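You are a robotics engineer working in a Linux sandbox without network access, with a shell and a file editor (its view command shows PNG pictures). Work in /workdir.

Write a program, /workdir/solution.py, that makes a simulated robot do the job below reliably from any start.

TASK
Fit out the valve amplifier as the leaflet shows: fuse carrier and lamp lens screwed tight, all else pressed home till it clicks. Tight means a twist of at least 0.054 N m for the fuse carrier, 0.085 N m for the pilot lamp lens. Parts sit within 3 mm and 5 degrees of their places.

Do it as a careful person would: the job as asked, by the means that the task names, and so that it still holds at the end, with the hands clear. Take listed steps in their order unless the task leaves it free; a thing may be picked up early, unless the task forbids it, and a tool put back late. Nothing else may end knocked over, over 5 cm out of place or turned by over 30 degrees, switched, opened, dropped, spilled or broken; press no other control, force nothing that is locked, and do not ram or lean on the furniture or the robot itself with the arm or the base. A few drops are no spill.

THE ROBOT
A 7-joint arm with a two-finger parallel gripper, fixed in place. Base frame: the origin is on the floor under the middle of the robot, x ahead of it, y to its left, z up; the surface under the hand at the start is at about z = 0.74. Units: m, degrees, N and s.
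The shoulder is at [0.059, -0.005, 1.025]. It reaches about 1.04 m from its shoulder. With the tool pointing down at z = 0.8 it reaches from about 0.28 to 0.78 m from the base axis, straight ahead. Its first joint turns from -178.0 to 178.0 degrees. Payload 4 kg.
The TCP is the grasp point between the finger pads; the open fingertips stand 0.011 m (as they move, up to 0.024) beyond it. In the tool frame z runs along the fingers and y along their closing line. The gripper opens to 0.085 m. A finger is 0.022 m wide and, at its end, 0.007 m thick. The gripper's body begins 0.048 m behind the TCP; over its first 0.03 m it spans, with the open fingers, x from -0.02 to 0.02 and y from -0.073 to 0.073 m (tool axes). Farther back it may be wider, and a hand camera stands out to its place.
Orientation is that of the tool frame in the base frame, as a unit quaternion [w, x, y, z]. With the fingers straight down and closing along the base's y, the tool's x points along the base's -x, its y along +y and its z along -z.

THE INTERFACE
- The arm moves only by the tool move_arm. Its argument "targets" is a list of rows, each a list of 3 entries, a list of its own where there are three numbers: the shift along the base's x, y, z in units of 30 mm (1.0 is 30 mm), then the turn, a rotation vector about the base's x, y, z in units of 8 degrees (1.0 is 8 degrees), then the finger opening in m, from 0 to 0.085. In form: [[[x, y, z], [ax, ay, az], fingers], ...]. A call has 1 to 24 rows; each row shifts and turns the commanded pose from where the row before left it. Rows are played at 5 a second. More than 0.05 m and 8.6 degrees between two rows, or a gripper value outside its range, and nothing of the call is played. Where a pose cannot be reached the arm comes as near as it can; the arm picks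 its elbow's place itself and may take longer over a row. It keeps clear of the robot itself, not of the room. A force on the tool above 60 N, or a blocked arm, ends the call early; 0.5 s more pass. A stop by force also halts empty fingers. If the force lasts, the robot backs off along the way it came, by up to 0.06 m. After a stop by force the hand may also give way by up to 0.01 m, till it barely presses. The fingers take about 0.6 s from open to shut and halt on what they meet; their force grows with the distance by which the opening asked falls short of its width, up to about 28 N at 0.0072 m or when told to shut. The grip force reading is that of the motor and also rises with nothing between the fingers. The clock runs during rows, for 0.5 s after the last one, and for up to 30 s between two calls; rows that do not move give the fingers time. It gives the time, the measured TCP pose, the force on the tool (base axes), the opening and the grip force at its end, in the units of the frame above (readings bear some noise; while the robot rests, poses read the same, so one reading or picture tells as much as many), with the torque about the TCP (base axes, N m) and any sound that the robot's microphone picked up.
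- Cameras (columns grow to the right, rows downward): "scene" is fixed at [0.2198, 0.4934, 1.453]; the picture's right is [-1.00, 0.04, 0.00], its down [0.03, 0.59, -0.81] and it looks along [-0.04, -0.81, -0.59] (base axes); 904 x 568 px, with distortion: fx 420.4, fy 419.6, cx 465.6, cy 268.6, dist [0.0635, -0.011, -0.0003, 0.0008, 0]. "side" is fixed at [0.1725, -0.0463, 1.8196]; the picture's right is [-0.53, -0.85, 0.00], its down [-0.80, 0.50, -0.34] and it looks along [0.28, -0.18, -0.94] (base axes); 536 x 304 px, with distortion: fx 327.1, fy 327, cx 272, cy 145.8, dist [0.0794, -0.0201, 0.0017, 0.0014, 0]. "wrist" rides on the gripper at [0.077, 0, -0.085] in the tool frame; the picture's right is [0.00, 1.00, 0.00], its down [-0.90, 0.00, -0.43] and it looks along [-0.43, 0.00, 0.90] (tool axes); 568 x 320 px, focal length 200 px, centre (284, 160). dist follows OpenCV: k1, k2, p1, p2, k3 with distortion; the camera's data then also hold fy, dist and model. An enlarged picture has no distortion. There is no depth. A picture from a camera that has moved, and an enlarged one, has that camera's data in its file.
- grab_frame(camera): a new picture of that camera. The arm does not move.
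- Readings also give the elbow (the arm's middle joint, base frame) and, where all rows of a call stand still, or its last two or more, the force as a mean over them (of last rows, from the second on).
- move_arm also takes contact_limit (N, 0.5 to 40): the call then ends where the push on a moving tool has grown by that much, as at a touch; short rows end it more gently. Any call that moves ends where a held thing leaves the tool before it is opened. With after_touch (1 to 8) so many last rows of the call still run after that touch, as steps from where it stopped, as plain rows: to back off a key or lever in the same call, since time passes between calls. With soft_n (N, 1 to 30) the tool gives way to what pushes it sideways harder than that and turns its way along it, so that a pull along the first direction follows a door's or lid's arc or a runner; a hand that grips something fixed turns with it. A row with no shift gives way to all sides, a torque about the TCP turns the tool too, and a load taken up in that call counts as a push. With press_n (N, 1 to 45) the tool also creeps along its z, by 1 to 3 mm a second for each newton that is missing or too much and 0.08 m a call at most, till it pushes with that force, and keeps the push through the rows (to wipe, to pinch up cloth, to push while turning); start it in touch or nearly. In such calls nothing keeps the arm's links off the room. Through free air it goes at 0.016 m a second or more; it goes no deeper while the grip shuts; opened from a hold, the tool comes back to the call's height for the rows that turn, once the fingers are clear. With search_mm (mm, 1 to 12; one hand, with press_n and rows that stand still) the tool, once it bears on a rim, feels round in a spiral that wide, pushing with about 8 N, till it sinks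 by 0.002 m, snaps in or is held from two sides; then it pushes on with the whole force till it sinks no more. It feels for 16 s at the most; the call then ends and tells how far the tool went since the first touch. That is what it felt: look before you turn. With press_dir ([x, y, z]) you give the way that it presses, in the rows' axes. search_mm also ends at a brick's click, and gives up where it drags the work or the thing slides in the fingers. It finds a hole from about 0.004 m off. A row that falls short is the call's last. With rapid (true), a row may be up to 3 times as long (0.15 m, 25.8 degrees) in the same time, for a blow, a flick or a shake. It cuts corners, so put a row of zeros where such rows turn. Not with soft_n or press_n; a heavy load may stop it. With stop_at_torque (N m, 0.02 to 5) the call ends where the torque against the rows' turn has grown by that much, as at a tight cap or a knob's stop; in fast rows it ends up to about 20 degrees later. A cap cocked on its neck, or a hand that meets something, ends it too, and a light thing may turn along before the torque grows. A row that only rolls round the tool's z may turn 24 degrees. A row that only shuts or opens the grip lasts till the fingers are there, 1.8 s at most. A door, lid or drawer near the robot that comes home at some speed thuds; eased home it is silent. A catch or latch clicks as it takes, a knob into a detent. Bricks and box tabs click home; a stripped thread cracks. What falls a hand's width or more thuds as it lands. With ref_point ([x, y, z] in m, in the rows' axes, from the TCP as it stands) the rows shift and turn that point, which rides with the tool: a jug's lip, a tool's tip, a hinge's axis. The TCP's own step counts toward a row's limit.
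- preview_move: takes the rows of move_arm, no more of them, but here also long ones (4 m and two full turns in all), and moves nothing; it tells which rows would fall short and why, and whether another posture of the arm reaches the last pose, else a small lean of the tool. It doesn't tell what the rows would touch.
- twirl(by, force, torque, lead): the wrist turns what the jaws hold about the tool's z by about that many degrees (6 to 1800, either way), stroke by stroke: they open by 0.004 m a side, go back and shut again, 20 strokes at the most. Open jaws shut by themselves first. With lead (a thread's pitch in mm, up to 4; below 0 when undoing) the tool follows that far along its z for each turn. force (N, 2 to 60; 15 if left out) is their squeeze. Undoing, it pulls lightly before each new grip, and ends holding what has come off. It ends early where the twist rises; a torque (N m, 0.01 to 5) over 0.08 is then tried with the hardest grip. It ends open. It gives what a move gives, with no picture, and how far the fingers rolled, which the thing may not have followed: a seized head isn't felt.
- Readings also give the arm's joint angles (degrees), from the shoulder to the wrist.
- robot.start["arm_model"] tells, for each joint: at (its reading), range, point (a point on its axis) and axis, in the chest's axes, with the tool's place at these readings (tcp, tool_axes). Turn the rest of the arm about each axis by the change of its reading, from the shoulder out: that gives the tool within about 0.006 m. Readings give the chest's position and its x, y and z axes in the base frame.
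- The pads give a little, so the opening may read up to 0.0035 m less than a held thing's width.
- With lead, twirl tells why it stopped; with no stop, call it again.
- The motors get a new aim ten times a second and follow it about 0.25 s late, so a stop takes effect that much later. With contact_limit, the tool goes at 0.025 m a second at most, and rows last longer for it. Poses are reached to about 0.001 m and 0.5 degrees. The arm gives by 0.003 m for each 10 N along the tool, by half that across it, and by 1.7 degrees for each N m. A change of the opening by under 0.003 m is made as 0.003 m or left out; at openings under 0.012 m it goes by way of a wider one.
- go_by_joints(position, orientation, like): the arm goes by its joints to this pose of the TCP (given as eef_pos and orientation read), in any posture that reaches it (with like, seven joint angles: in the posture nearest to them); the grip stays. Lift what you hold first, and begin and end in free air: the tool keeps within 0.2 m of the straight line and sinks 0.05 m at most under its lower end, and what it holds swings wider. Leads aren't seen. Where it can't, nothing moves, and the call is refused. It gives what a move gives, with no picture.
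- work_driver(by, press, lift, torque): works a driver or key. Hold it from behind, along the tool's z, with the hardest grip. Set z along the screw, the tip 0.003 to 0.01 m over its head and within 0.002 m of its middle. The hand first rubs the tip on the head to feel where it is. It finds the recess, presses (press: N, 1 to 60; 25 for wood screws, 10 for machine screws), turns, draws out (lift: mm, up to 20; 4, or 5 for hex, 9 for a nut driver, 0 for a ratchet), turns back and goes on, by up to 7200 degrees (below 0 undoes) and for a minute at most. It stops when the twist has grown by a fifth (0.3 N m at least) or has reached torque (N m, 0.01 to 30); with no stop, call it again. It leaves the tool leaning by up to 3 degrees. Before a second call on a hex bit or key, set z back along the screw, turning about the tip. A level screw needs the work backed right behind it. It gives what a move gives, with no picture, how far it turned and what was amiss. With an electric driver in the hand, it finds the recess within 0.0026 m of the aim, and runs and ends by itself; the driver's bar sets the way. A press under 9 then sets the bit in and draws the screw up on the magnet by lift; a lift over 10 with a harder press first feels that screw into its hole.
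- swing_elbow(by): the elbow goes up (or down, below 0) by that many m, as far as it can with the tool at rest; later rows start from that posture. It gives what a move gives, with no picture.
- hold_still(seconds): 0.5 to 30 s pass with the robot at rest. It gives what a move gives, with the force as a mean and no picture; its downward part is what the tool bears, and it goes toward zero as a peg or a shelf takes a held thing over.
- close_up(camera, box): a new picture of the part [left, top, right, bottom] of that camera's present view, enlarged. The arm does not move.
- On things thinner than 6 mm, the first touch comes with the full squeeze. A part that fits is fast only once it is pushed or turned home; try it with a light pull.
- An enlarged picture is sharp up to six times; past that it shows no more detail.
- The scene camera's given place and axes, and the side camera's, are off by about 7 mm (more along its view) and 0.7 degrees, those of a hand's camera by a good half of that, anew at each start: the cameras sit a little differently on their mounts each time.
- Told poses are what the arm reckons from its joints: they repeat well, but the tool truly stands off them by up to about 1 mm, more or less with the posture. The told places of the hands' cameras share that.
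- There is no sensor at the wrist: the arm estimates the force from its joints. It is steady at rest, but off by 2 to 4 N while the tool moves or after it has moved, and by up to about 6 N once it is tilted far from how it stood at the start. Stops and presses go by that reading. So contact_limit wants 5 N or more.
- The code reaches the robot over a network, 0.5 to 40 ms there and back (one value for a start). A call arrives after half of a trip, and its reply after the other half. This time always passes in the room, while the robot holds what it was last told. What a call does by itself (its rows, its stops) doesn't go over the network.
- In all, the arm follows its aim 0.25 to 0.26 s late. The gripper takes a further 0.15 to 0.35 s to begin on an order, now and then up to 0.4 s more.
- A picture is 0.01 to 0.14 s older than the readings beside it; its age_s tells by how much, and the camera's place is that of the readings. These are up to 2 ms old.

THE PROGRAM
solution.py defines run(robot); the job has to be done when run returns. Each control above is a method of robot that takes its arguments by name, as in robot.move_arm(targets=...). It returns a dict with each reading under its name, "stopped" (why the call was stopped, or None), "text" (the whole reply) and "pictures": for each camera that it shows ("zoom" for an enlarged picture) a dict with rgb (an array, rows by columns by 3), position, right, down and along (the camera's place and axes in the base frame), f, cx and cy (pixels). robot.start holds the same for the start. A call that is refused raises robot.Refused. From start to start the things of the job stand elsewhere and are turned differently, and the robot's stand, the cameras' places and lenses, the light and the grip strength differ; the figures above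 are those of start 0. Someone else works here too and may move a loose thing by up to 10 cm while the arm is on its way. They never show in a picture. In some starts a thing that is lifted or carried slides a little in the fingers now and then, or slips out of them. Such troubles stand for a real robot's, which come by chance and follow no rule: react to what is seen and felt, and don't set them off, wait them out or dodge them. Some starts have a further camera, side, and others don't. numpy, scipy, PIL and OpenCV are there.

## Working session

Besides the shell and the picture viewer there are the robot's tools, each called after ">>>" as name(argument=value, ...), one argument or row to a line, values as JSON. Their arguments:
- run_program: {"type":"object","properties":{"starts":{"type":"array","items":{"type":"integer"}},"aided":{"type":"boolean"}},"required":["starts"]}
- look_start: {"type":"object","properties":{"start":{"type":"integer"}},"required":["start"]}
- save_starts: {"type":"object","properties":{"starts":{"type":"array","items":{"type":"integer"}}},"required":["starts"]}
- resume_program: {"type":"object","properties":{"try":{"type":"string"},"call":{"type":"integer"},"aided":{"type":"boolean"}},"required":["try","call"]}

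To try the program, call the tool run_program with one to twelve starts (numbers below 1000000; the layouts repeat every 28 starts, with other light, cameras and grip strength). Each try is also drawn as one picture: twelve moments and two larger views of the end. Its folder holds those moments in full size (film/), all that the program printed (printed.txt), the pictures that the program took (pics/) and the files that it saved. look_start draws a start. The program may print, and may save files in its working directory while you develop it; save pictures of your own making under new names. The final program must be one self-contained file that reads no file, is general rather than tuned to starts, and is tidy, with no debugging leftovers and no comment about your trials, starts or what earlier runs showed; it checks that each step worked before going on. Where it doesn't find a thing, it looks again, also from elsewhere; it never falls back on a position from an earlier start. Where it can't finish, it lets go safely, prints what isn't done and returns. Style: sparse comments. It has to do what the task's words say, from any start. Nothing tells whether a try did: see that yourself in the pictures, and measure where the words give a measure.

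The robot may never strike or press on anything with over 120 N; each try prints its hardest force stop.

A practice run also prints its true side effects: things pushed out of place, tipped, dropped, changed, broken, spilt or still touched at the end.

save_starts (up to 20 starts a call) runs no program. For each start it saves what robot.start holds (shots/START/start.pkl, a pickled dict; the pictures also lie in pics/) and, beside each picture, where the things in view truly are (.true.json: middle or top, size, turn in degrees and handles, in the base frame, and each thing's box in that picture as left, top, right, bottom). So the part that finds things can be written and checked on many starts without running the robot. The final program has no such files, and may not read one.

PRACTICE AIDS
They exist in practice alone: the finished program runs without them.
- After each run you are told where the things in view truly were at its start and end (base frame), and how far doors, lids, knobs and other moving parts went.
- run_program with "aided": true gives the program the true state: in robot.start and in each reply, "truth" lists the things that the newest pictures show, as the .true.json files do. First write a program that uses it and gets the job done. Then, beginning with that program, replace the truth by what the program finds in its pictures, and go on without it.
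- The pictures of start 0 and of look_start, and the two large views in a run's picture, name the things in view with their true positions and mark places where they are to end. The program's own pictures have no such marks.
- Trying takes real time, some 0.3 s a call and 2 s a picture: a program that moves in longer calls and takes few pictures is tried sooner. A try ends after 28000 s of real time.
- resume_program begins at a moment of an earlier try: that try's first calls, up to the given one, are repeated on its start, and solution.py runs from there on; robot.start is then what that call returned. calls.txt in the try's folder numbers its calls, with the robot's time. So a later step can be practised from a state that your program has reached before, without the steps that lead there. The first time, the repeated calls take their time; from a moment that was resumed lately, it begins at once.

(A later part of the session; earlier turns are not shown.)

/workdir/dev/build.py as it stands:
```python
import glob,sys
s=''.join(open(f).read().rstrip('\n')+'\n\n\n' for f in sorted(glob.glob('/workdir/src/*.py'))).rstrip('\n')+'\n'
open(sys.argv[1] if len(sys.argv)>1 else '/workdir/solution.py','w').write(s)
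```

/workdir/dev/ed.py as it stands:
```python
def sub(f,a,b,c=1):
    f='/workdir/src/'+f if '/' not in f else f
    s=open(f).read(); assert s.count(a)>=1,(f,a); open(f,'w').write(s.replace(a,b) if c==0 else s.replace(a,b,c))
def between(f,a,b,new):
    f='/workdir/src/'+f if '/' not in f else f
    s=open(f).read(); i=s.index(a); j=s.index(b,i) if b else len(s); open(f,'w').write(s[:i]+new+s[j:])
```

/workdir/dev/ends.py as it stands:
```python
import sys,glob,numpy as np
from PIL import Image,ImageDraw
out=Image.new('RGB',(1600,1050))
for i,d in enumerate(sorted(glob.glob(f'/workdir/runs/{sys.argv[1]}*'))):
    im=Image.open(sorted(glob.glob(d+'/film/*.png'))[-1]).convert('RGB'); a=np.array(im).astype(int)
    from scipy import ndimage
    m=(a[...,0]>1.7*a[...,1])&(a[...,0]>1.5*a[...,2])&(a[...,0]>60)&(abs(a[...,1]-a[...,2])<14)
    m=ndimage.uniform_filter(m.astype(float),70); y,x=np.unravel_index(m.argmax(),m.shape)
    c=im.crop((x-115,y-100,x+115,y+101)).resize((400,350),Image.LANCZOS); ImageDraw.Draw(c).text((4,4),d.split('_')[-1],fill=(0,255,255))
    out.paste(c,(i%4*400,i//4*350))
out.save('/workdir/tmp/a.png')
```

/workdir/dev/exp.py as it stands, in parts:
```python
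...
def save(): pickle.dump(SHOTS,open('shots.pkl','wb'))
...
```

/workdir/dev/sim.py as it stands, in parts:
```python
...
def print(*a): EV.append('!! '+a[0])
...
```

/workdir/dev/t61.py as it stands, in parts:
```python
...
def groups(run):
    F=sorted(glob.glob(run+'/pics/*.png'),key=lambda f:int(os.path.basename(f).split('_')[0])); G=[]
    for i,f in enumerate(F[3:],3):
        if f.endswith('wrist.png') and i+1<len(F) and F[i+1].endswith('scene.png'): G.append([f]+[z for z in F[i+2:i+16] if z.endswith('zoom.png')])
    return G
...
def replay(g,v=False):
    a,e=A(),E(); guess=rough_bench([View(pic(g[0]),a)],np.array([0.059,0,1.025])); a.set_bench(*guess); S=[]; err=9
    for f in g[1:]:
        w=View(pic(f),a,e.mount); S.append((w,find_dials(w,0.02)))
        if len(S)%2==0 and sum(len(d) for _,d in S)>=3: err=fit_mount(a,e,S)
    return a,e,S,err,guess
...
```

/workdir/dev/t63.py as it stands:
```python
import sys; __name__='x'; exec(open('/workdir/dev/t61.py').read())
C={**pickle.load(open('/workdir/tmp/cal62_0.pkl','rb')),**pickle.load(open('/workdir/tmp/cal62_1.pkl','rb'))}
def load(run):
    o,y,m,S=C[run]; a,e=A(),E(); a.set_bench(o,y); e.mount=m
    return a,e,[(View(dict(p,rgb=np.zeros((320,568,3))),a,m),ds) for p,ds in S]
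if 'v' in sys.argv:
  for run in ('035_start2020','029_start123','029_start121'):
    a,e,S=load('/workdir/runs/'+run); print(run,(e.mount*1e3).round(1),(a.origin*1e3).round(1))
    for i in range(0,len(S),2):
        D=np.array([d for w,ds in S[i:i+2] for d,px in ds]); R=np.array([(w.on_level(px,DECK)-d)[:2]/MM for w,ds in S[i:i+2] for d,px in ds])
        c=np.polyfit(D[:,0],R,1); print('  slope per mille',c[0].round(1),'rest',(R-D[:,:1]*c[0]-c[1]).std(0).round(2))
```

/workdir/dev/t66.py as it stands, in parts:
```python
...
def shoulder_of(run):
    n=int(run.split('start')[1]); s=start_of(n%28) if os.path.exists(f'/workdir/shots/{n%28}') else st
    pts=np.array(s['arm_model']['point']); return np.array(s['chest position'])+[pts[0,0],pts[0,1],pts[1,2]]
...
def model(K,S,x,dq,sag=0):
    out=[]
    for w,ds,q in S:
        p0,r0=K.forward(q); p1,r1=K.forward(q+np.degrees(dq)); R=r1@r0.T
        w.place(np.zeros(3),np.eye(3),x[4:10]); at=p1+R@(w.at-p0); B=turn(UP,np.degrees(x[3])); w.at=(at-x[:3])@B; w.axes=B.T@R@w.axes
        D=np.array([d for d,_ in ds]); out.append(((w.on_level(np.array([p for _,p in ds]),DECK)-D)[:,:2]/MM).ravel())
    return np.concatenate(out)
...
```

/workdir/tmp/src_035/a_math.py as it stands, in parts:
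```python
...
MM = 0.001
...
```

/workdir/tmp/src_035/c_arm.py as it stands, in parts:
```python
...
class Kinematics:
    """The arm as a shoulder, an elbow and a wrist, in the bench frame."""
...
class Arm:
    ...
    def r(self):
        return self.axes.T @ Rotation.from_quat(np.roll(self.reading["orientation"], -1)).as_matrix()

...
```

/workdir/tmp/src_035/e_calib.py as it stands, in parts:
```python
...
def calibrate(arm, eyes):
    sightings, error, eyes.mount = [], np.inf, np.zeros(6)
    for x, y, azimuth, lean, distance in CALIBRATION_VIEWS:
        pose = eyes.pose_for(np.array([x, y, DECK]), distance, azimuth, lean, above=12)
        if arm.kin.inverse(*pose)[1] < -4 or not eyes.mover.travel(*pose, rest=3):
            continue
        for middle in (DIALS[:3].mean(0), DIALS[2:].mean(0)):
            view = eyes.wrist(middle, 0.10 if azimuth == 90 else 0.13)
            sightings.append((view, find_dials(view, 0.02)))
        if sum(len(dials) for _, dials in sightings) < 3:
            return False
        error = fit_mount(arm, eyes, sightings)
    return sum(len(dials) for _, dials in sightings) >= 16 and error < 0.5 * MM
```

```bash
cd /workdir && python3 - <<'EOF'
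exec(open('dev/ed.py').read())
sub('e_calib.py',">= 16 and error < 0.5 * MM",">= 16 and error < 1.5 * MM")
EOF
sh dev/stub.sh; cat dev/cfg.json; cat src/d_move.py
```

```text
{"cached":0,"limit":4500,"same":4}
# ---------------------------------------------------------------- getting about

BERTH, LEAST_GAP = 0.022, 1.2 * MM
ALOFT = 0.95  # height of the TCP over all that stands on the bench


def body_balls(opening, load=None):
    hand = hand_balls(round(float(np.clip(opening, 0, FULL_OPEN)), 3))
    if load is None:
        return hand
    skin = load.skin(0.008)
    return np.vstack([hand, np.c_[skin, np.zeros(len(skin))]])


class Mover:
    """Takes the hand and its load from pose to pose, clear of the world."""

    def __init__(self, arm, world):
        self.arm, self.world = arm, world

    @property
    def balls(self):
        return body_balls(self.arm.width, self.arm.load)

    def gaps(self, p, r, q, balls, without=None):
        forearm = np.linspace(p - WRIST_TO_TCP * r[..., 2], self.arm.kin.elbow(q), 6, axis=-2)
        return np.minimum(self.world.clearance(p, r, balls, without=without),
                          self.world.distance(forearm).min(-1) - 0.05)

    def ways_up(self, p, r):
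        inward = unit((self.arm.kin.shoulder - p) * [1, 1, 0])
        return unit([UP, UP + 0.35 * inward, UP - r[:, 2], UP + 0.8 * inward, UP - 0.5 * inward])

    def stations(self, p, r, q, balls, without=None):
        """Places in the open that a straight move from this pose reaches, as (cost, place, joint angles)."""
        lifts = np.arange(0, 0.211, 0.0075)
        rs = np.broadcast_to(r, (len(lifts), 3, 3))
        best = {}
        for extra, way in enumerate(self.ways_up(p, r)):
            line = p + lifts[:, None] * way
            qs, room = self.arm.kin.inverse(line, rs, q[4])
            gaps = self.gaps(line, rs, qs, balls, without)
            narrowest = np.minimum.accumulate(gaps)
            jumps = np.r_[0, np.maximum.accumulate(np.abs(np.diff(qs, axis=0)).max(1))]
            free = ((gaps >= BERTH) & (narrowest >= min(gaps[0] - 0.3 * MM, LEAST_GAP)) & (jumps < 20)
                    & (np.minimum.accumulate(room) >= min(room[0] - 1, 0)))
            costs = lifts + 0.004 * extra + 20 * (min(gaps[0], BERTH) - np.minimum(narrowest, BERTH))
            for i in (0, 4, 8, 13, 20, 28):
                if free[i] and costs[i] < best.get(i, [np.inf])[0]:
                    best[i] = costs[i], line[i], q + qs[i] - qs[0]
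            if len(best) == 6:
                break
        return list(best.values())

    def sweep(self, corners):
        qs = np.vstack([np.linspace(a, b, int(np.abs(b - a).max() / 2.5) + 3) for a, b in itertools.pairwise(corners)])
        return (*self.arm.kin.forward(qs), qs)

    def detours(self, start, goal):
        """Joint angles to pass on the way: none at first, then ever higher ones."""
        kin = self.arm.kin
        turned, between = kin.forward((start[2] + goal[2]) / 2)[1], (start[1] + goal[1]) / 2
        arches = [kin.inverse(between + arch * UP, turned, (start[2][4] + goal[2][4]) / 2) for arch in (0.08, 0.2)]
        aloft = np.array([0, 15, 0, 80, 0, 80, 0]) + (start[2] + goal[2]) / 2 * [1, 0, 0, 0, 0, 0, 1]
        return [[], *([q] if room > 0 else None for q, room in arches), [aloft]]

    def route(self, p, r, drops):
        arm, balls = self.arm, self.balls
        rises = (self.stations(arm.p, arm.r, arm.q, balls)
                 or self.stations(arm.p, arm.r, arm.kin.inverse(arm.p, arm.r)[0], balls))
        pairs = sorted(itertools.product(rises, drops), key=lambda pair: pair[0][0] + pair[1][0])
        for ways in zip(*(self.detours(*pair) for pair in pairs)):
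            for ((_, p0, q0), (_, p1, q1)), way in zip(pairs, ways):
                if way is None:
                    continue
                ps, rs, qs = self.sweep([q0, *way, q1])
                if all(self.gaps(ps[::n], rs[::n], qs[::n], balls).min() >= BERTH - 0.003 for n in (4, 1)):
                    ps += np.linspace(p0 - ps[0], p1 - ps[-1], len(ps))
                    return [([(p0, arm.r)], 0.03), ([*zip(ps[1:-1], rs[1:-1]), (p1, r)], 0.045), ([(p, r)], 0.03)]
        return None

    def back_off(self):
        """Rises, feeling its way, by the roomiest line, even if that takes a joint near to its end."""
        arm = self.arm

        def merit(way):
            line = arm.p + np.linspace(0, 0.1, 15)[:, None] * way
            rs = np.broadcast_to(arm.r, (len(line), 3, 3))
            gaps, room = self.world.clearance(line, rs, self.balls), arm.kin.inverse(line, rs, arm.q[4])[1]
            return min(gaps.min() - min(gaps[0], LEAST_GAP), 0) / MM + min(room.min(), 0) / 10

        arm.line(arm.p + 0.1 * max(self.ways_up(arm.p, arm.r), key=merit), contact_limit=10)

    def travel(self, p, r, rest=1):
        """Goes to the pose; False if there is no free way."""
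        arm = self.arm
        drops = self.stations(p, r, arm.kin.inverse(p, r)[0], self.balls)
        for _ in range(4 if drops else 0):
            if abs(arm.q[2]) > 20:
                arm.call("swing_elbow", by=0.15)
            arm.sync()
            legs = self.route(p, r, drops)
            if legs is None and arm.p[2] < ALOFT:
                self.back_off()
                continue
            if legs is None:
                return False
            ended = arm.follow(legs, rest=rest)
            if ended and ended != "out of reach":
                raise Trouble("the arm was held up: " + ended)
            arm.sync()
            if np.linalg.norm(arm.p - p) < 0.003 and np.linalg.norm(rotvec(arm.r @ r.T)) < 2:
                return True
        return False
```

>>> run_program(
  starts=[2020,123],
  aided=true,
)

```text
start 2020: the program ran to its end; ended at 1570 s after 799 calls; force stops 0; side effects: none; picture: runs/036_start2020/film.png
truly, at the start (base frame, m): valve shield middle [0.621, 0.023, 0.754], turned 120.0 degrees; small valve middle [0.812, -0.027, 0.79], turned -135.0 degrees; valve shield middle [0.67, 0.061, 0.754], turned 113.0 degrees; small valve middle [0.765, -0.074, 0.79], turned -135.0 degrees; fluted knob middle [0.206, -0.467, 0.749], turned -15.0 degrees; valve shield middle [0.642, -0.009, 0.754], turned 107.0 degrees; black-based power valve middle [1.002, -0.078, 0.755], turned 158.0 degrees; black-based power valve middle [0.677, -0.154, 0.77], turned 140.0 degrees; small valve middle [0.718, -0.12, 0.79], turned -135.0 degrees; brown-based rectifier valve middle [0.815, -0.123, 0.804], turned -135.0 degrees; fuse carrier middle [0.336, -0.743, 0.749], turned -110.0 degrees; pilot bulb middle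 [0.299, -0.61, 0.788], turned -135.0 degrees; fluted knob middle [0.276, -0.393, 0.749], turned -42.0 degrees; pilot lamp lens middle [0.197, -0.6, 0.755], turned -1.0 degrees; fluted knob middle [0.15, -0.549, 0.749], turned 152.0 degrees; fluted knob middle [0.346, -0.416, 0.763], turned 70.0 degrees
truly, at the end (base frame, m): valve shield middle [0.657, -0.257, 0.834], turned 110.0 degrees; small valve middle [0.583, -0.33, 0.833], turned -164.0 degrees; valve shield middle [0.583, -0.33, 0.834], turned -107.0 degrees; small valve middle [0.656, -0.257, 0.833], turned -164.0 degrees; fluted knob middle [0.544, -0.284, 0.816], turned 29.0 degrees; valve shield middle [0.62, -0.294, 0.834], turned -29.0 degrees; black-based power valve middle [0.497, -0.422, 0.838], turned -79.0 degrees; black-based power valve middle [0.544, -0.376, 0.838], turned 169.0 degrees; small valve middle [0.62, -0.293, 0.833], turned -152.0 degrees; brown-based rectifier valve middle [0.582, -0.442, 0.845], turned -165.0 degrees; fuse carrier middle [0.542, -0.482, 0.804], turned -4.0 degrees; fluted knob middle [0.578, -0.251, 0.816], turned -13.0 degrees; pilot lamp lens middle [0.443, -0.386, 0.819], turned 81.0 degrees; fluted knob middle [0.511, -0.318, 0.816], turned -117.0 degrees; fluted knob middle [0.477, -0.352, 0.816], turned 56.0 degrees; fluted knob middle [0.612, -0.217, 0.816], turned 33.0 degrees
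0 open; {'cream knob, dial 5: a cream knob seems to have been moved': 1, '(press_on)': 1, '(shove)': 1}

start 123: the program ran to its end; ended at 1706 s after 871 calls; force stops 0; side effects: none; picture: runs/036_start123/film.png
truly, at the start (base frame, m): valve shield middle [0.615, -0.028, 0.754], turned -10.0 degrees; small valve middle [0.812, -0.027, 0.79], turned -135.0 degrees; valve shield middle [0.711, 0.127, 0.754], turned 91.0 degrees; small valve middle [0.765, -0.074, 0.79], turned -135.0 degrees; fluted knob middle [0.274, -0.405, 0.749], turned 134.0 degrees; valve shield middle [0.656, -0.095, 0.768], turned -26.0 degrees; black-based power valve middle [0.965, -0.085, 0.755], turned 32.0 degrees; black-based power valve middle [0.768, -0.17, 0.797], turned -135.0 degrees; small valve middle [0.718, -0.12, 0.79], turned -135.0 degrees; brown-based rectifier valve middle [0.815, -0.123, 0.804], turned -135.0 degrees; fuse carrier middle [0.317, -0.693, 0.757], turned -71.0 degrees; pilot bulb middle [0.299, -0.61, 0.788], turned -135.0 degrees; fluted knob middle [0.177, -0.425, 0.749], turned -52.0 degrees; pilot lamp lens middle [0.141, -0.511, 0.755], turned -30.0 degrees; fluted knob middle [0.209, -0.45, 0.749], turned -50.0 degrees; fluted knob middle [0.201, -0.601, 0.749], turned 180.0 degrees
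truly, at the end (base frame, m): valve shield middle [0.584, -0.33, 0.834], turned 116.0 degrees; small valve middle [0.584, -0.331, 0.833], turned -166.0 degrees; valve shield middle [0.657, -0.257, 0.834], turned 139.0 degrees; small valve middle [0.62, -0.293, 0.833], turned -165.0 degrees; fluted knob middle [0.511, -0.319, 0.816], turned 166.0 degrees; valve shield middle [0.62, -0.294, 0.834], turned 147.0 degrees; black-based power valve middle [0.497, -0.422, 0.838], turned 51.0 degrees; black-based power valve middle [0.544, -0.376, 0.838], turned -165.0 degrees; small valve middle [0.657, -0.257, 0.833], turned -150.0 degrees; brown-based rectifier valve middle [0.583, -0.443, 0.845], turned -165.0 degrees; fuse carrier middle [0.543, -0.482, 0.804], turned 84.0 degrees; fluted knob middle [0.579, -0.251, 0.816], turned 8.0 degrees; pilot lamp lens middle [0.444, -0.386, 0.819], turned -8.0 degrees; fluted knob middle [0.545, -0.285, 0.816], turned -5.0 degrees; fluted knob middle [0.477, -0.353, 0.816], turned -105.0 degrees; fluted knob middle [0.612, -0.217, 0.816], turned 179.0 degrees
0 open; {'fuse carrier, FUSE: something is in the way of the fuse carrier': 2, 'fuse carrier, FUSE: a fuse carrier seems to have been moved': 1, '(press_on)': 1}
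```

```bash
cd /workdir && cp tmp/solution_035.py solution.py; for s in 2020 123; do echo == $s; grep -c search_mm runs/036_start$s/log.txt; grep '^bench' -A1 runs/036_start$s/log.txt | cut -c1-200; grep -E '^== seat|search_mm|  held|  examine|PRINT' runs/036_start$s/log.txt | sed -E 's/ +c[0-9]+ t[0-9]+ move_arm.*search_mm.*/ SEARCH/; s/  examine #[0-9]+ .*(err \[[^]]*\]|no truth).*/ E\1/; s/  held #[0-9]+ \| before (err \[[^]]*\]|no truth).*/ H\1/; s/ call.*//; s/err //g; s/  +/ /g' | tr '\n' ' ' | sed 's/== seat/\n/g' | cut -c1-170; echo; done; sed -n 1,12p runs/036_start2020/log.txt | cut -c1-150
```

```text
== 2020
3
bench [ 0.5804 -0.3506  0.0006] -135.18259838232476 [ 0.0014  0.002  -0.0012 -0.0024 -0.0073  0.0095] shoulder [ 0.122  -0.6155  1.0242]
== seat 0 pilot bulb PILOT call 27 sim 39 real 33

 0 pilot bulb PILOT  E[-0.9 0.2 -3. ]  H[ 0. -0.6 -2.4] 
 1 fuse carrier FUSE  E[-0.5 -1.1 0.7]  H[-0.3 -1.3 1.5]  E[-0.4 0.2 -3.3] 
 2 lamp lens PILOT  E[-0.1 0.3 0.6]  H[ 1.1 -1.3 0.6] 
 3 cream knob dial 1  E[-56. -63.4 -12.9]  H[-328.1 45.6 72.1] 
 4 black knob dial 2  E[ 0.2 -0. 1.1]  H[ 2.3 -0.4 0.3] 
 5 black knob dial 3  E[0.3 0. 1.1]  H[ 2.7 -0.3 0.3] 
 6 black knob dial 4  E[-1.4 -0.4 1.1]  H[ 1.2 -2.2 0.4] 
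 7 cream knob dial 5  E[-0.1 -0.4 1.1] PRINT cream knob, dial 5: a cream knob seems to have been moved  E[ 1.8 -0.3 1.3]  H[2.9 0.6 1.1] 
 8 small valve ECC83 1  E[ 0.9 -1. -0.7]  H[ 2.4 0.1 -0.4] 
 9 small valve ECC83 2  E[0.9 0.4 0.6]  H[2.5 0.4 0.5] 
 10 small valve ECC83 3  E[ 1.4 -0.8 -0.5]  H[ 1.8 0.5 -0.6] 
 11 valve shield ECC83 1  E[1.5 0.1 0.4]  H[0.1 1. 0.6]  SEARCH 
 12 valve shield ECC83 2  E[0.2 0.2 1.1]  H[ 5.6 1.2 -3.7]  SEARCH  E[ 0.1 0.8 -0.8] PRINT (press_on) 
 13 valve shield ECC83 3  E[1.3 0.1 0.6]  H[1.5 1.6 1.4] 
 14 rectifier 5Y3  E[ 1.1 -1.1 1.7]  H[2.8 0. 0.6] 
 15 power valve left 6V6  E[ 1.5 -0. 1. ] PRINT (shove)  E[1.9 0.7 1.1]  H[3.7 1.6 1.2] 
 16 power valve right 6V6  E[ 0.6 -0.1 1.3]  E[0.9 1.2 1. ]  H[ 2.6 1.4 -0.4] 
 17 handle left grommets  Eno truth  Hno truth  SEARCH 
 18 handle right grommets  Eno truth  Hno truth 

== 123
2
bench [ 0.5828 -0.3502 -0.0003] -134.9280984771051 [ 0.0021 -0.0024  0.0016 -0.0084 -0.0014 -0.0037] shoulder [ 0.1213 -0.6176  1.0251]
== seat 0 pilot bulb PILOT call 29 sim 41 real 34

 0 pilot bulb PILOT  E[ 1.5 1.5 -1.6]  H[ 0.5 1.8 -1.6] 
 1 fuse carrier FUSE  E[ 1.9 -0.3 -0.4] PRINT fuse carrier, FUSE: something is in the way of the fuse carrier  E[ 1.8 0.7 -0.1] PRINT fuse carrier, FUSE: something is in 
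 2 lamp lens PILOT  E[ 0.8 1.2 -0.3]  H[0.6 1.5 0.2] 
 3 cream knob dial 1  E[ 19.1 -46.2 0.2]  H[-372.2 107.4 85.6] 
 4 black knob dial 2  E[2.8 1. 0.2]  H[-0.6 1.5 -0.3] 
 5 black knob dial 3  E[3.6 0.8 0.2]  H[0.1 1.3 0.1] 
 6 black knob dial 4  E[3.2 0.9 0.2]  H[ 0.8 1.3 -0.5] 
 7 cream knob dial 5  E[3.6 1. 1.1]  H[0.5 2.6 1. ] 
 8 small valve ECC83 1  E[0.4 2.6 0.5]  H[1. 2. 1.] 
 9 small valve ECC83 2  E[0.2 1.9 0.3]  H[0.4 1.3 0.5] 
 10 small valve ECC83 3  E[0.8 1.6 0.3]  H[0.4 1.2 0.9] 
 11 valve shield ECC83 1  E[-0.1 1.4 -0.2]  H[ 0.5 1.5 -0.9] 
 12 valve shield ECC83 2  E[-0.4 1.6 -0.2]  H[0.1 4.3 0.3]  SEARCH 
 13 valve shield ECC83 3  E[ 0.8 3.1 -0.4]  H[0.2 0.5 1.7]  SEARCH 
 14 rectifier 5Y3  E[1. 1.7 1.8]  H[0.5 1.1 1.5] 
 15 power valve left 6V6  E[0.6 1.8 1. ]  H[0. 1.2 0.2] 
 16 power valve right 6V6  E[1.1 1.1 1.5]  E[2. 1.7 0. ]  H[0.6 2. 0.3] 
 17 handle left grommets  Eno truth  Hno truth  Eno truth PRINT (press_on) 
 18 handle right grommets  Eno truth  Hno truth 

  chassis [0. 0. 0.] 0.0
    c1 t7 go_by_joints   p [   1.4 -110.4 1052.5] F [-0.4  0.4 -0.2] w 85.3 J [-28, 12, 0, 98, 9, 47, -21] 
    c2 t8 hold_still  {'seconds': 0.5} p [   1.7 -110.4 1052.4] F [-0.4  0.4 -0.2] w 85.3 J [-28, 12, 0, 98, 9, 47, -21] 
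    c5 t11 move_arm 9  p [ -18.9 -175.1  961.7] F [-1.5  1.1 -0.3] w 85.3 J [-16, 11, 5, 121, 28, 23, -47] 
    c8 t15 move_arm 12  p [-245.4 -152.5  957.2] F [-1.6  0.9 -0.9] w 85.3 J [22, 41, 17, 78, 33, 62, -100] 
    c11 t19 move_arm 17  p [122.4 -90.2 943.3] F [-1.2  0.7  0.2] w 85.3 J [-44, 33, 13, 81, -18, 67, -84] 
    c14 t24 move_arm 22  p [ 98.1 -75.  952.1] F [-0.8  0.2 -0.5] w 85.3 J [-46, 43, -12, 62, 12, 85, 19] 
    c17 t29 move_arm 16  p [ 308.  -212.9  946. ] F [-0.7  0.2  0.2] w 85.3 J [-131, 36, -46, 110, -30, 44, 108] 
    c20 t31 swing_elbow  {'by': 0.15} p [ 307.2 -213.2  945.2] F [-0.7 -0.1  0.1] w 85.3 J [-114, 29, -20, 111, -46, 53, 123] ['out of reach, approach
    c21 t34 move_arm 11  p [ 168.  -191.5  929.8] F [0.6 0.6 1. ] w 85.3 J [-96, 38, -26, 99, -30, 64, 126] 
    c24 t35 swing_elbow  {'by': 0.15} p [ 166.4 -191.6  928.6] F [0.4 0.  1. ] w 85.3 J [-92, 37, -19, 100, -34, 66, 129] ['out of reach, approached a
    c25 t39 move_arm 17  p [-243.1 -139.8  943.1] F [-0.4 -0.  -0.1] w 85.3 J [-4, 49, -2, 51, 10, 86, 56] 
```

```bash
cd /workdir && cat > dev/t67.py <<'EOF'
import sys,re; ARG2=sys.argv[1:]; sys.argv=sys.argv[:1]; exec(open('/workdir/dev/t66.py').read())
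def prep2(run):
    a,e,S,err,_=replay(groups(run)[0]); K=Kinematics(shoulder_of(run),0)
    J={int(m[1]):np.array(eval(m[2]),float) for m in re.finditer(r' c(\d+) t\d+ .* J (\[.*?\])',open(run+'/log.txt').read())}
    out=[]
    for f,(w,ds) in zip(groups(run)[0][1:],S):
        n=int(os.path.basename(f)[:3])-1; out.append((w,ds,J[max(k for k in J if k<=n)]))
    return a,e,K,[o for o in out if o[1]]
for run in ARG2:
  try:
    a,e,K,S=prep2(run)
    def fn(y): return np.r_[y[4:7]/0.004*0.04,y[7:10]/0.007*0.04,y[2]/0.001*0.04,y[10:]/0.002*0.04,model(K,S,y,y[10:])]
    x0=np.r_[a.origin,np.radians(a.yaw),e.mount,np.zeros(7)]; r=least_squares(fn,x0,x_scale=0.001); y=r.x
    sd=np.sqrt(np.diag(np.linalg.inv(r.jac.T@r.jac)))*0.04
    print(run[5:].replace('_start','s'),f"{np.sqrt(np.mean(fn(x0)[14:]**2)):.2f} -> {np.sqrt(np.mean(r.fun[14:]**2)):.3f}",(y[:3]*1e3).round(1),round(np.degrees(y[3]),2),(y[4:10]*1e3).round(1),(y[10:]*1e3).round(1),flush=True)
  except Exception as x: print(run,repr(x)[:60])
print((sd*1e3).round(2))
EOF
python3 dev/t67.py runs/036_start2020 runs/036_start123 $(grep -l '^bench' runs/02[3-9]*/log.txt | sed 's,/log.txt,,' | tail -12)
```

```text
036s2020 0.59 -> 0.417 [ 579.5 -351.2    2. ] -135.3 [ 2.3  2.4 -1.5 -1.7 -9.9 10.8] [ 0.  -2.9  1.1 -0.2  0.7  2.  -0.3]
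036s123 0.34 -> 0.252 [ 582.5 -350.    -0.1] -134.96 [ 1.9 -2.6  2.6 -8.4 -1.4 -4.1] [-0.  -1.4  0.7  0.4 -1.2  1.2 -0.2]
024s19 0.17 -> 0.109 [ 511.3 -420.5    0.1] -135.17 [ 0.4 -1.3  1.4  8.7  0.5  3.3] [ 0.   0.4  0.8  0.   0.2  0.2 -0.2]
024s23 0.26 -> 0.168 [ 582.9 -350.8   -0.6] -135.1 [-5.7 -0.3  3.  -2.2  1.5 -8. ] [-0.   1.4  2.9 -0.2 -1.4 -1.2  0.1]
029s121 0.33 -> 0.269 [ 585.  -346.8   -0.3] -134.8 [-3.8 -3.   8.5 -9.2  2.1 -4. ] [-0.   1.  -0.3  0.3 -0.3 -0.9 -0.4]
029s123 0.34 -> 0.213 [ 582.3 -350.3   -1.7] -135.04 [ 1.5 -2.5  3.4 -7.5 -0.4 -3.8] [-0.  -0.9  1.7  2.5 -1.7 -1.4 -0.4]
029s125 0.26 -> 0.211 [490.4 508.9   1.4] -44.9 [ 1.5 -3.  -1.5 -1.1 -8.6 -3. ] [-0.  -0.  -0.7 -0.7  0.   0.3  1.6]
[1.02 0.86 0.07 2.01 0.03 0.03 0.04 0.07 0.1  0.08 2.   0.08 0.06 0.07 0.06 0.12 0.09]
```

```bash
cd /workdir && python3 - <<'EOF'
exec(open('dev/ed.py').read())
sub('/workdir/dev/t67.py',"""    for f,(w,ds) in zip(groups(run)[0][1:],S):
        n=int(os.path.basename(f)[:3])-1; out""","""    for n,(w,ds) in zip([int(l.split()[0]) for l in open(run+'/calls.txt') if 'close_up' in l],S):
        out""")
EOF
python3 dev/t67.py runs/036_start2020 runs/036_start123 $(grep -l '^bench' runs/02[3-9]*/log.txt | sed 's,/log.txt,,' | tail -12)
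```

```text
036s2020 0.59 -> 0.065 [ 584.1 -347.1    1.1] -134.63 [  2.3   0.5  -2.4  -6.5 -11.    3.1] [-0.  -1.5 -4.8 -0.3 -1.6 -0.6  1.4]
036s123 0.34 -> 0.073 [ 580.4 -350.6    0.9] -135.1 [ 1.2 -1.6  2.2 -7.3  0.8  1.8] [-0.   0.2  1.5 -0.4  0.5  3.5  2.5]
024s19 0.17 -> 0.047 [ 511.8 -420.2    0.4] -135.07 [ 0.4 -1.6  0.9  7.5  0.   3.6] [-0.   1.6  1.2 -0.6 -1.4  0.2  3.7]
024s23 0.26 -> 0.070 [ 583.  -350.     0.1] -135.11 [-5.3  0.1  3.9  0.8  1.2 -3.7] [-0.  -3.3 -0.4  1.8  1.3 -0.7 -0.4]
029s121 0.33 -> 0.075 [ 582.7 -348.3    0.4] -135.09 [-3.9 -1.8  9.  -5.9  3.1  0.9] [-0.  -0.4  1.7  0.6  1.3  0.7 -0.5]
029s123 0.34 -> 0.064 [ 580.7 -350.1   -0.2] -135.04 [ 0.5 -1.7  2.8 -7.1  4.3 -4.4] [-0.   0.2  0.9  1.7  0.4  1.2 -3.7]
029s125 0.26 -> 0.079 [490.3 510.3   0.2] -44.88 [  2.   -3.9  -1.5  -3.4 -11.4  -3. ] [ 0.   1.2 -1.  -1.3 -0.8 -1.   3.5]
[1.02 0.86 0.06 2.01 0.1  0.03 0.04 0.09 0.55 1.26 2.   0.09 0.09 0.16 0.05 0.18 1.39]
```

```bash
cd /workdir && awk '/== seat 1 /,/== seat 2 /' runs/036_start123/log.txt | grep -v "move_arm [0-9]*  p\|swing" | cut -c1-175 | head -40; python3 - <<'EOF'
from PIL import Image
import glob
fs=sorted(glob.glob('/workdir/runs/036_start123/0*_examine.jpg'))[1:5]
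ims=[Image.open(f) for f in fs]; W=1400
ims=[i.resize((W,int(i.height*W/i.width))) for i in ims]
o=Image.new('RGB',(W,sum(i.height for i in ims))); y=0
for i in ims: o.paste(i,(0,y)); y+=i.height
o.save('/workdir/tmp/a.png'); print(fs)
EOF
```

```text
== seat 1 fuse carrier FUSE call 109 sim 197 real 173
  chassis [ 0.08 -0.   -0.  ] -0.015
  examine #6 fuse carrie [432.3  53.7 757. ] az  -27 tilt 113.3 sc 0.22 err [ 1.9 -0.3 -0.4] tilt 113.3/113 moved [ 0.2 -2.5  1.4] 7
  take tilt 110 cam- w 18 open 24 h 42 lean  14 cost 6.5 at [448.   42.3 772.8]
  confirm #7 region 0.28 off [ 0.   2.2 -2.3] edge 0.27 off [0.4 1.3 0. ] err [ 1.9 -0.3 -0.4] tilt 113.3/113
    c122 t222 move_arm 5 {'contact_limit': 8} p [447.   40.7 781. ] F [ 0.3  2.  -0.8] w 23.2 J [-81, 65, -23, 52, 23, 52, 74] ["stopped in row 5: the force on the tool change
PRINT fuse carrier, FUSE: something is in the way of the fuse carrier
  chassis [-0.14 -0.12  0.  ] -0.002
  examine #8 fuse carrie [432.2  54.7 757.2] az  -29 tilt 114.4 sc 0.20 err [ 1.8  0.7 -0.1] tilt 114.4/113 moved [-0.1  1.   0.2] 2
  take tilt 110 cam+ w 18 open 24 h 42 lean  15 cost 6.7 at [447.9  42.8 772.7]
  confirm #9 region 0.37 off [-2.3  1.2 -1.3] edge 0.21 off [ 0.4 -0.7  0. ] err [ 1.8  0.7 -0.1] tilt 114.4/113
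    c139 t258 move_arm 5 {'contact_limit': 8} p [447.   41.4 780.7] F [0.9 1.7 1.7] w 23.2 J [-71, 63, 5, 52, -10, 51, -91] ["stopped in row 5: the force on the tool changed b
PRINT fuse carrier, FUSE: something is in the way of the fuse carrier
  chassis [-0.35 -0.13  0.  ] 0.008
  examine #10 fuse carrie [433.5  56.8 755.5] az  -32 tilt 108.9 sc 0.22 err [ 2.4  2.2 -1.9] tilt 108.9/111 moved [ 1.3  2.2 -1.7] 7
  take tilt 110 cam- w 18 open 24 h 43 lean  14 cost 8.8 at [447.6  45.4 769.4]
  confirm #11 region 0.30 off [ 0.3  0.1 -0.4] edge 0.25 off [ 1.2 -0.6  0. ] err [ 2.4  2.2 -1.9] tilt 108.9/111
    c153 t290 move_arm 5 {'contact_limit': 8} p [448.8  45.1 770. ] F [1.8 2.  0.5] w 23.2 J [-76, 66, -18, 50, 25, 53, 65] 
  put_down
    c158 t304 move_arm 9 {'contact_limit': 6} p [-300.9 -303.   768.8] F [ 1.7  2.3 -0.5] w 18.8 J [-8, 58, -17, 72, 0, 65, -48] ["stopped in row 8: the force on the tool chan
  put at fuse carrie [-300.5 -290.2  749. ] az  -90 tilt  90.2 sc 0.22
  examine #12 fuse carrie [-301.8 -291.6  749.3] az  -92 tilt  90.3 sc 0.22 err [ 0.1 -0.7 -1.1] tilt 90.3/90 moved [-1.3 -1.4  0.3] 2
  take tilt  30 cam+ w 18 open 29 h 33 lean  60 cost 3.5 at [-302.9 -324.4  764.1]
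  confirm #13 region 0.11 off [-3.3 -0.3 -1.8] edge 0.06 off [-1.  -1.5  0. ] err [ 0.1 -0.7 -1.1] tilt 90.3/90
PRINT fuse carrier, FUSE: a fuse carrier seems to have been moved
  survey
    c175 t341 move_arm 13 {'contact_limit': 10} p [-306.5 -391.6  860.6] F [ 1.6  1.9 -0.4] w 29.6 J [46, 49, -7, 108, 73, 70, 24] 
  survey #14 found 18/18
       handle      [250.  20. 792.] az    0 tilt   0.0 sc 0.35
       handle      [310.  20. 792.] az    0 tilt   0.0 sc 0.39
       rectifier   [-324.2    6.1  804.5] az  -46 tilt   2.1 sc 0.50
       power valve [-456.8   85.4  755.6] az   87 tilt  90.0 sc 0.75
       power valve [-258.4    6.4  797.5] az  -25 tilt   1.6 sc 0.44
       valve shiel [-250.2 -203.5  754.3] az  124 tilt  89.9 sc 0.72
       valve shiel [-429.2 -245.2  754.4] az  -45 tilt  89.5 sc 0.72
       valve shiel [-232.3 -124.8  767.6] az -175 tilt  89.7 sc 0.69
       small valve [-324.7  -64.6  788.9] az  175 tilt   1.4 sc 0.67
       small valve [-257.8  -64.8  789.1] az -171 tilt   1.4 sc 0.67
       small valve [-390.8  -65.   789. ] az -175 tilt   3.2 sc 0.67
       lamp lens   [ 427.3 -198.2  755.5] az  -27 tilt   1.6 sc 0.73
['/workdir/runs/036_start123/006_examine.jpg', '/workdir/runs/036_start123/008_examine.jpg', '/workdir/runs/036_start123/010_examine.jpg', '/workdir/runs/036_start123/012_examine.jpg']
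```

View /workdir/tmp/a.png

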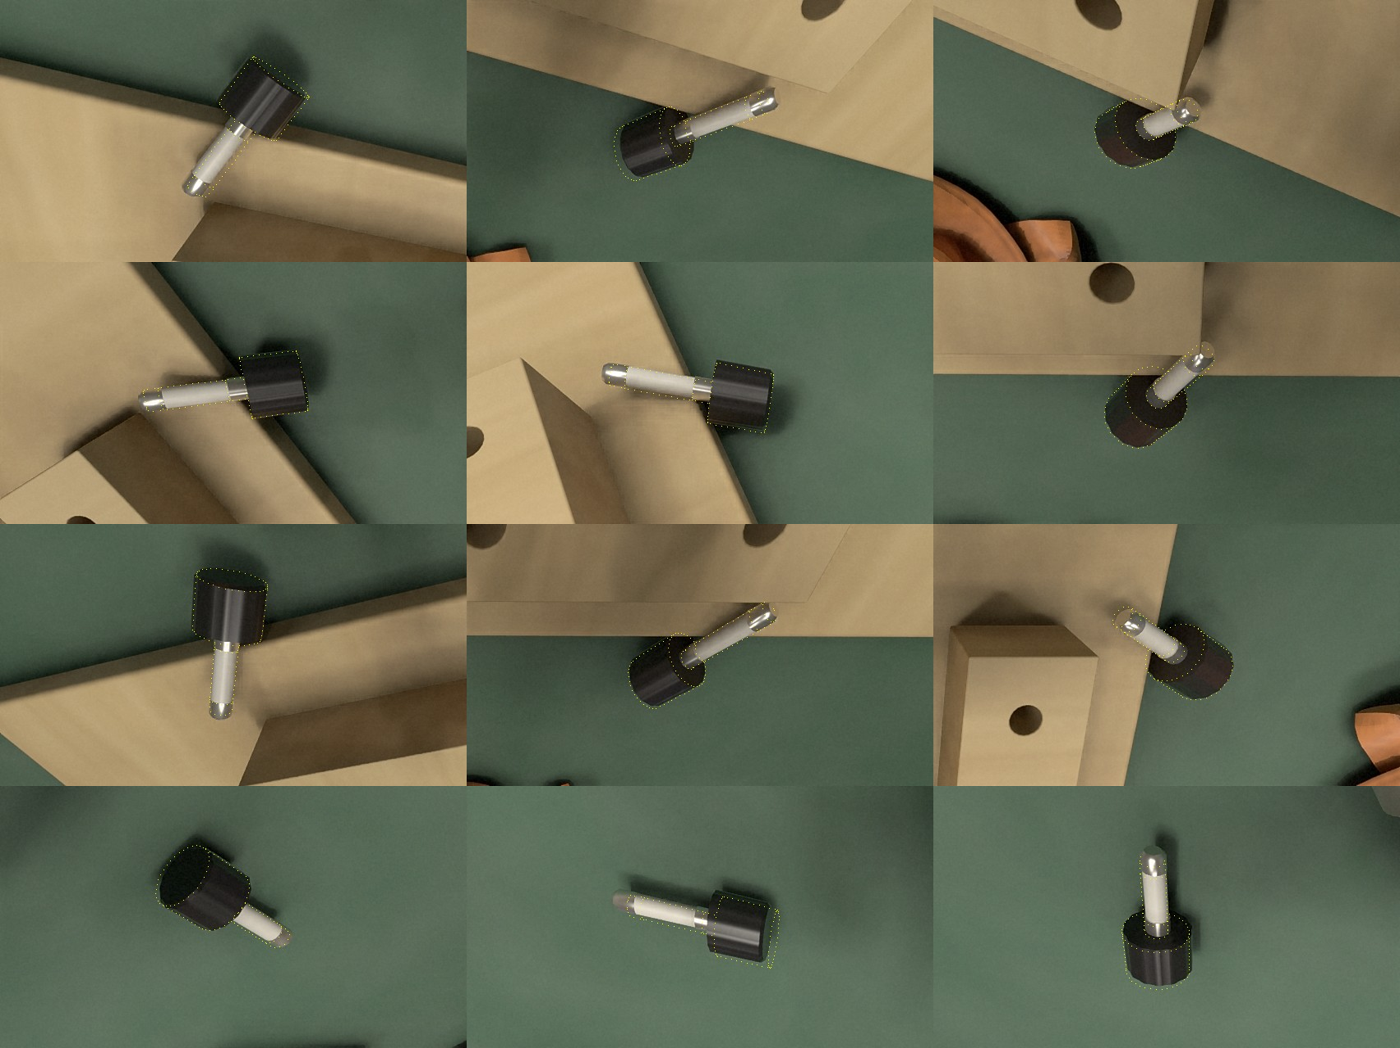

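```bash
cd /workdir && diff -r src tmp/src_035 ; python3 dev/build.py; awk 'length>120' solution.py | head; python3 -c "import solution; print('ok')"; wc -l solution.py; cp solution.py tmp/solution_037.py; diff solution.py tmp/solution_035.py; python3 dev/ends.py 035
```

```text
diff -r src/e_calib.py tmp/src_035/e_calib.py
143c143
<     return sum(len(dials) for _, dials in sightings) >= 16 and error < 1.5 * MM
---
>     return sum(len(dials) for _, dials in sightings) >= 16 and error < 0.5 * MM
ok
2412 solution.py
937c937
<     return sum(len(dials) for _, dials in sightings) >= 16 and error < 1.5 * MM
---
>     return sum(len(dials) for _, dials in sightings) >= 16 and error < 0.5 * MM
```

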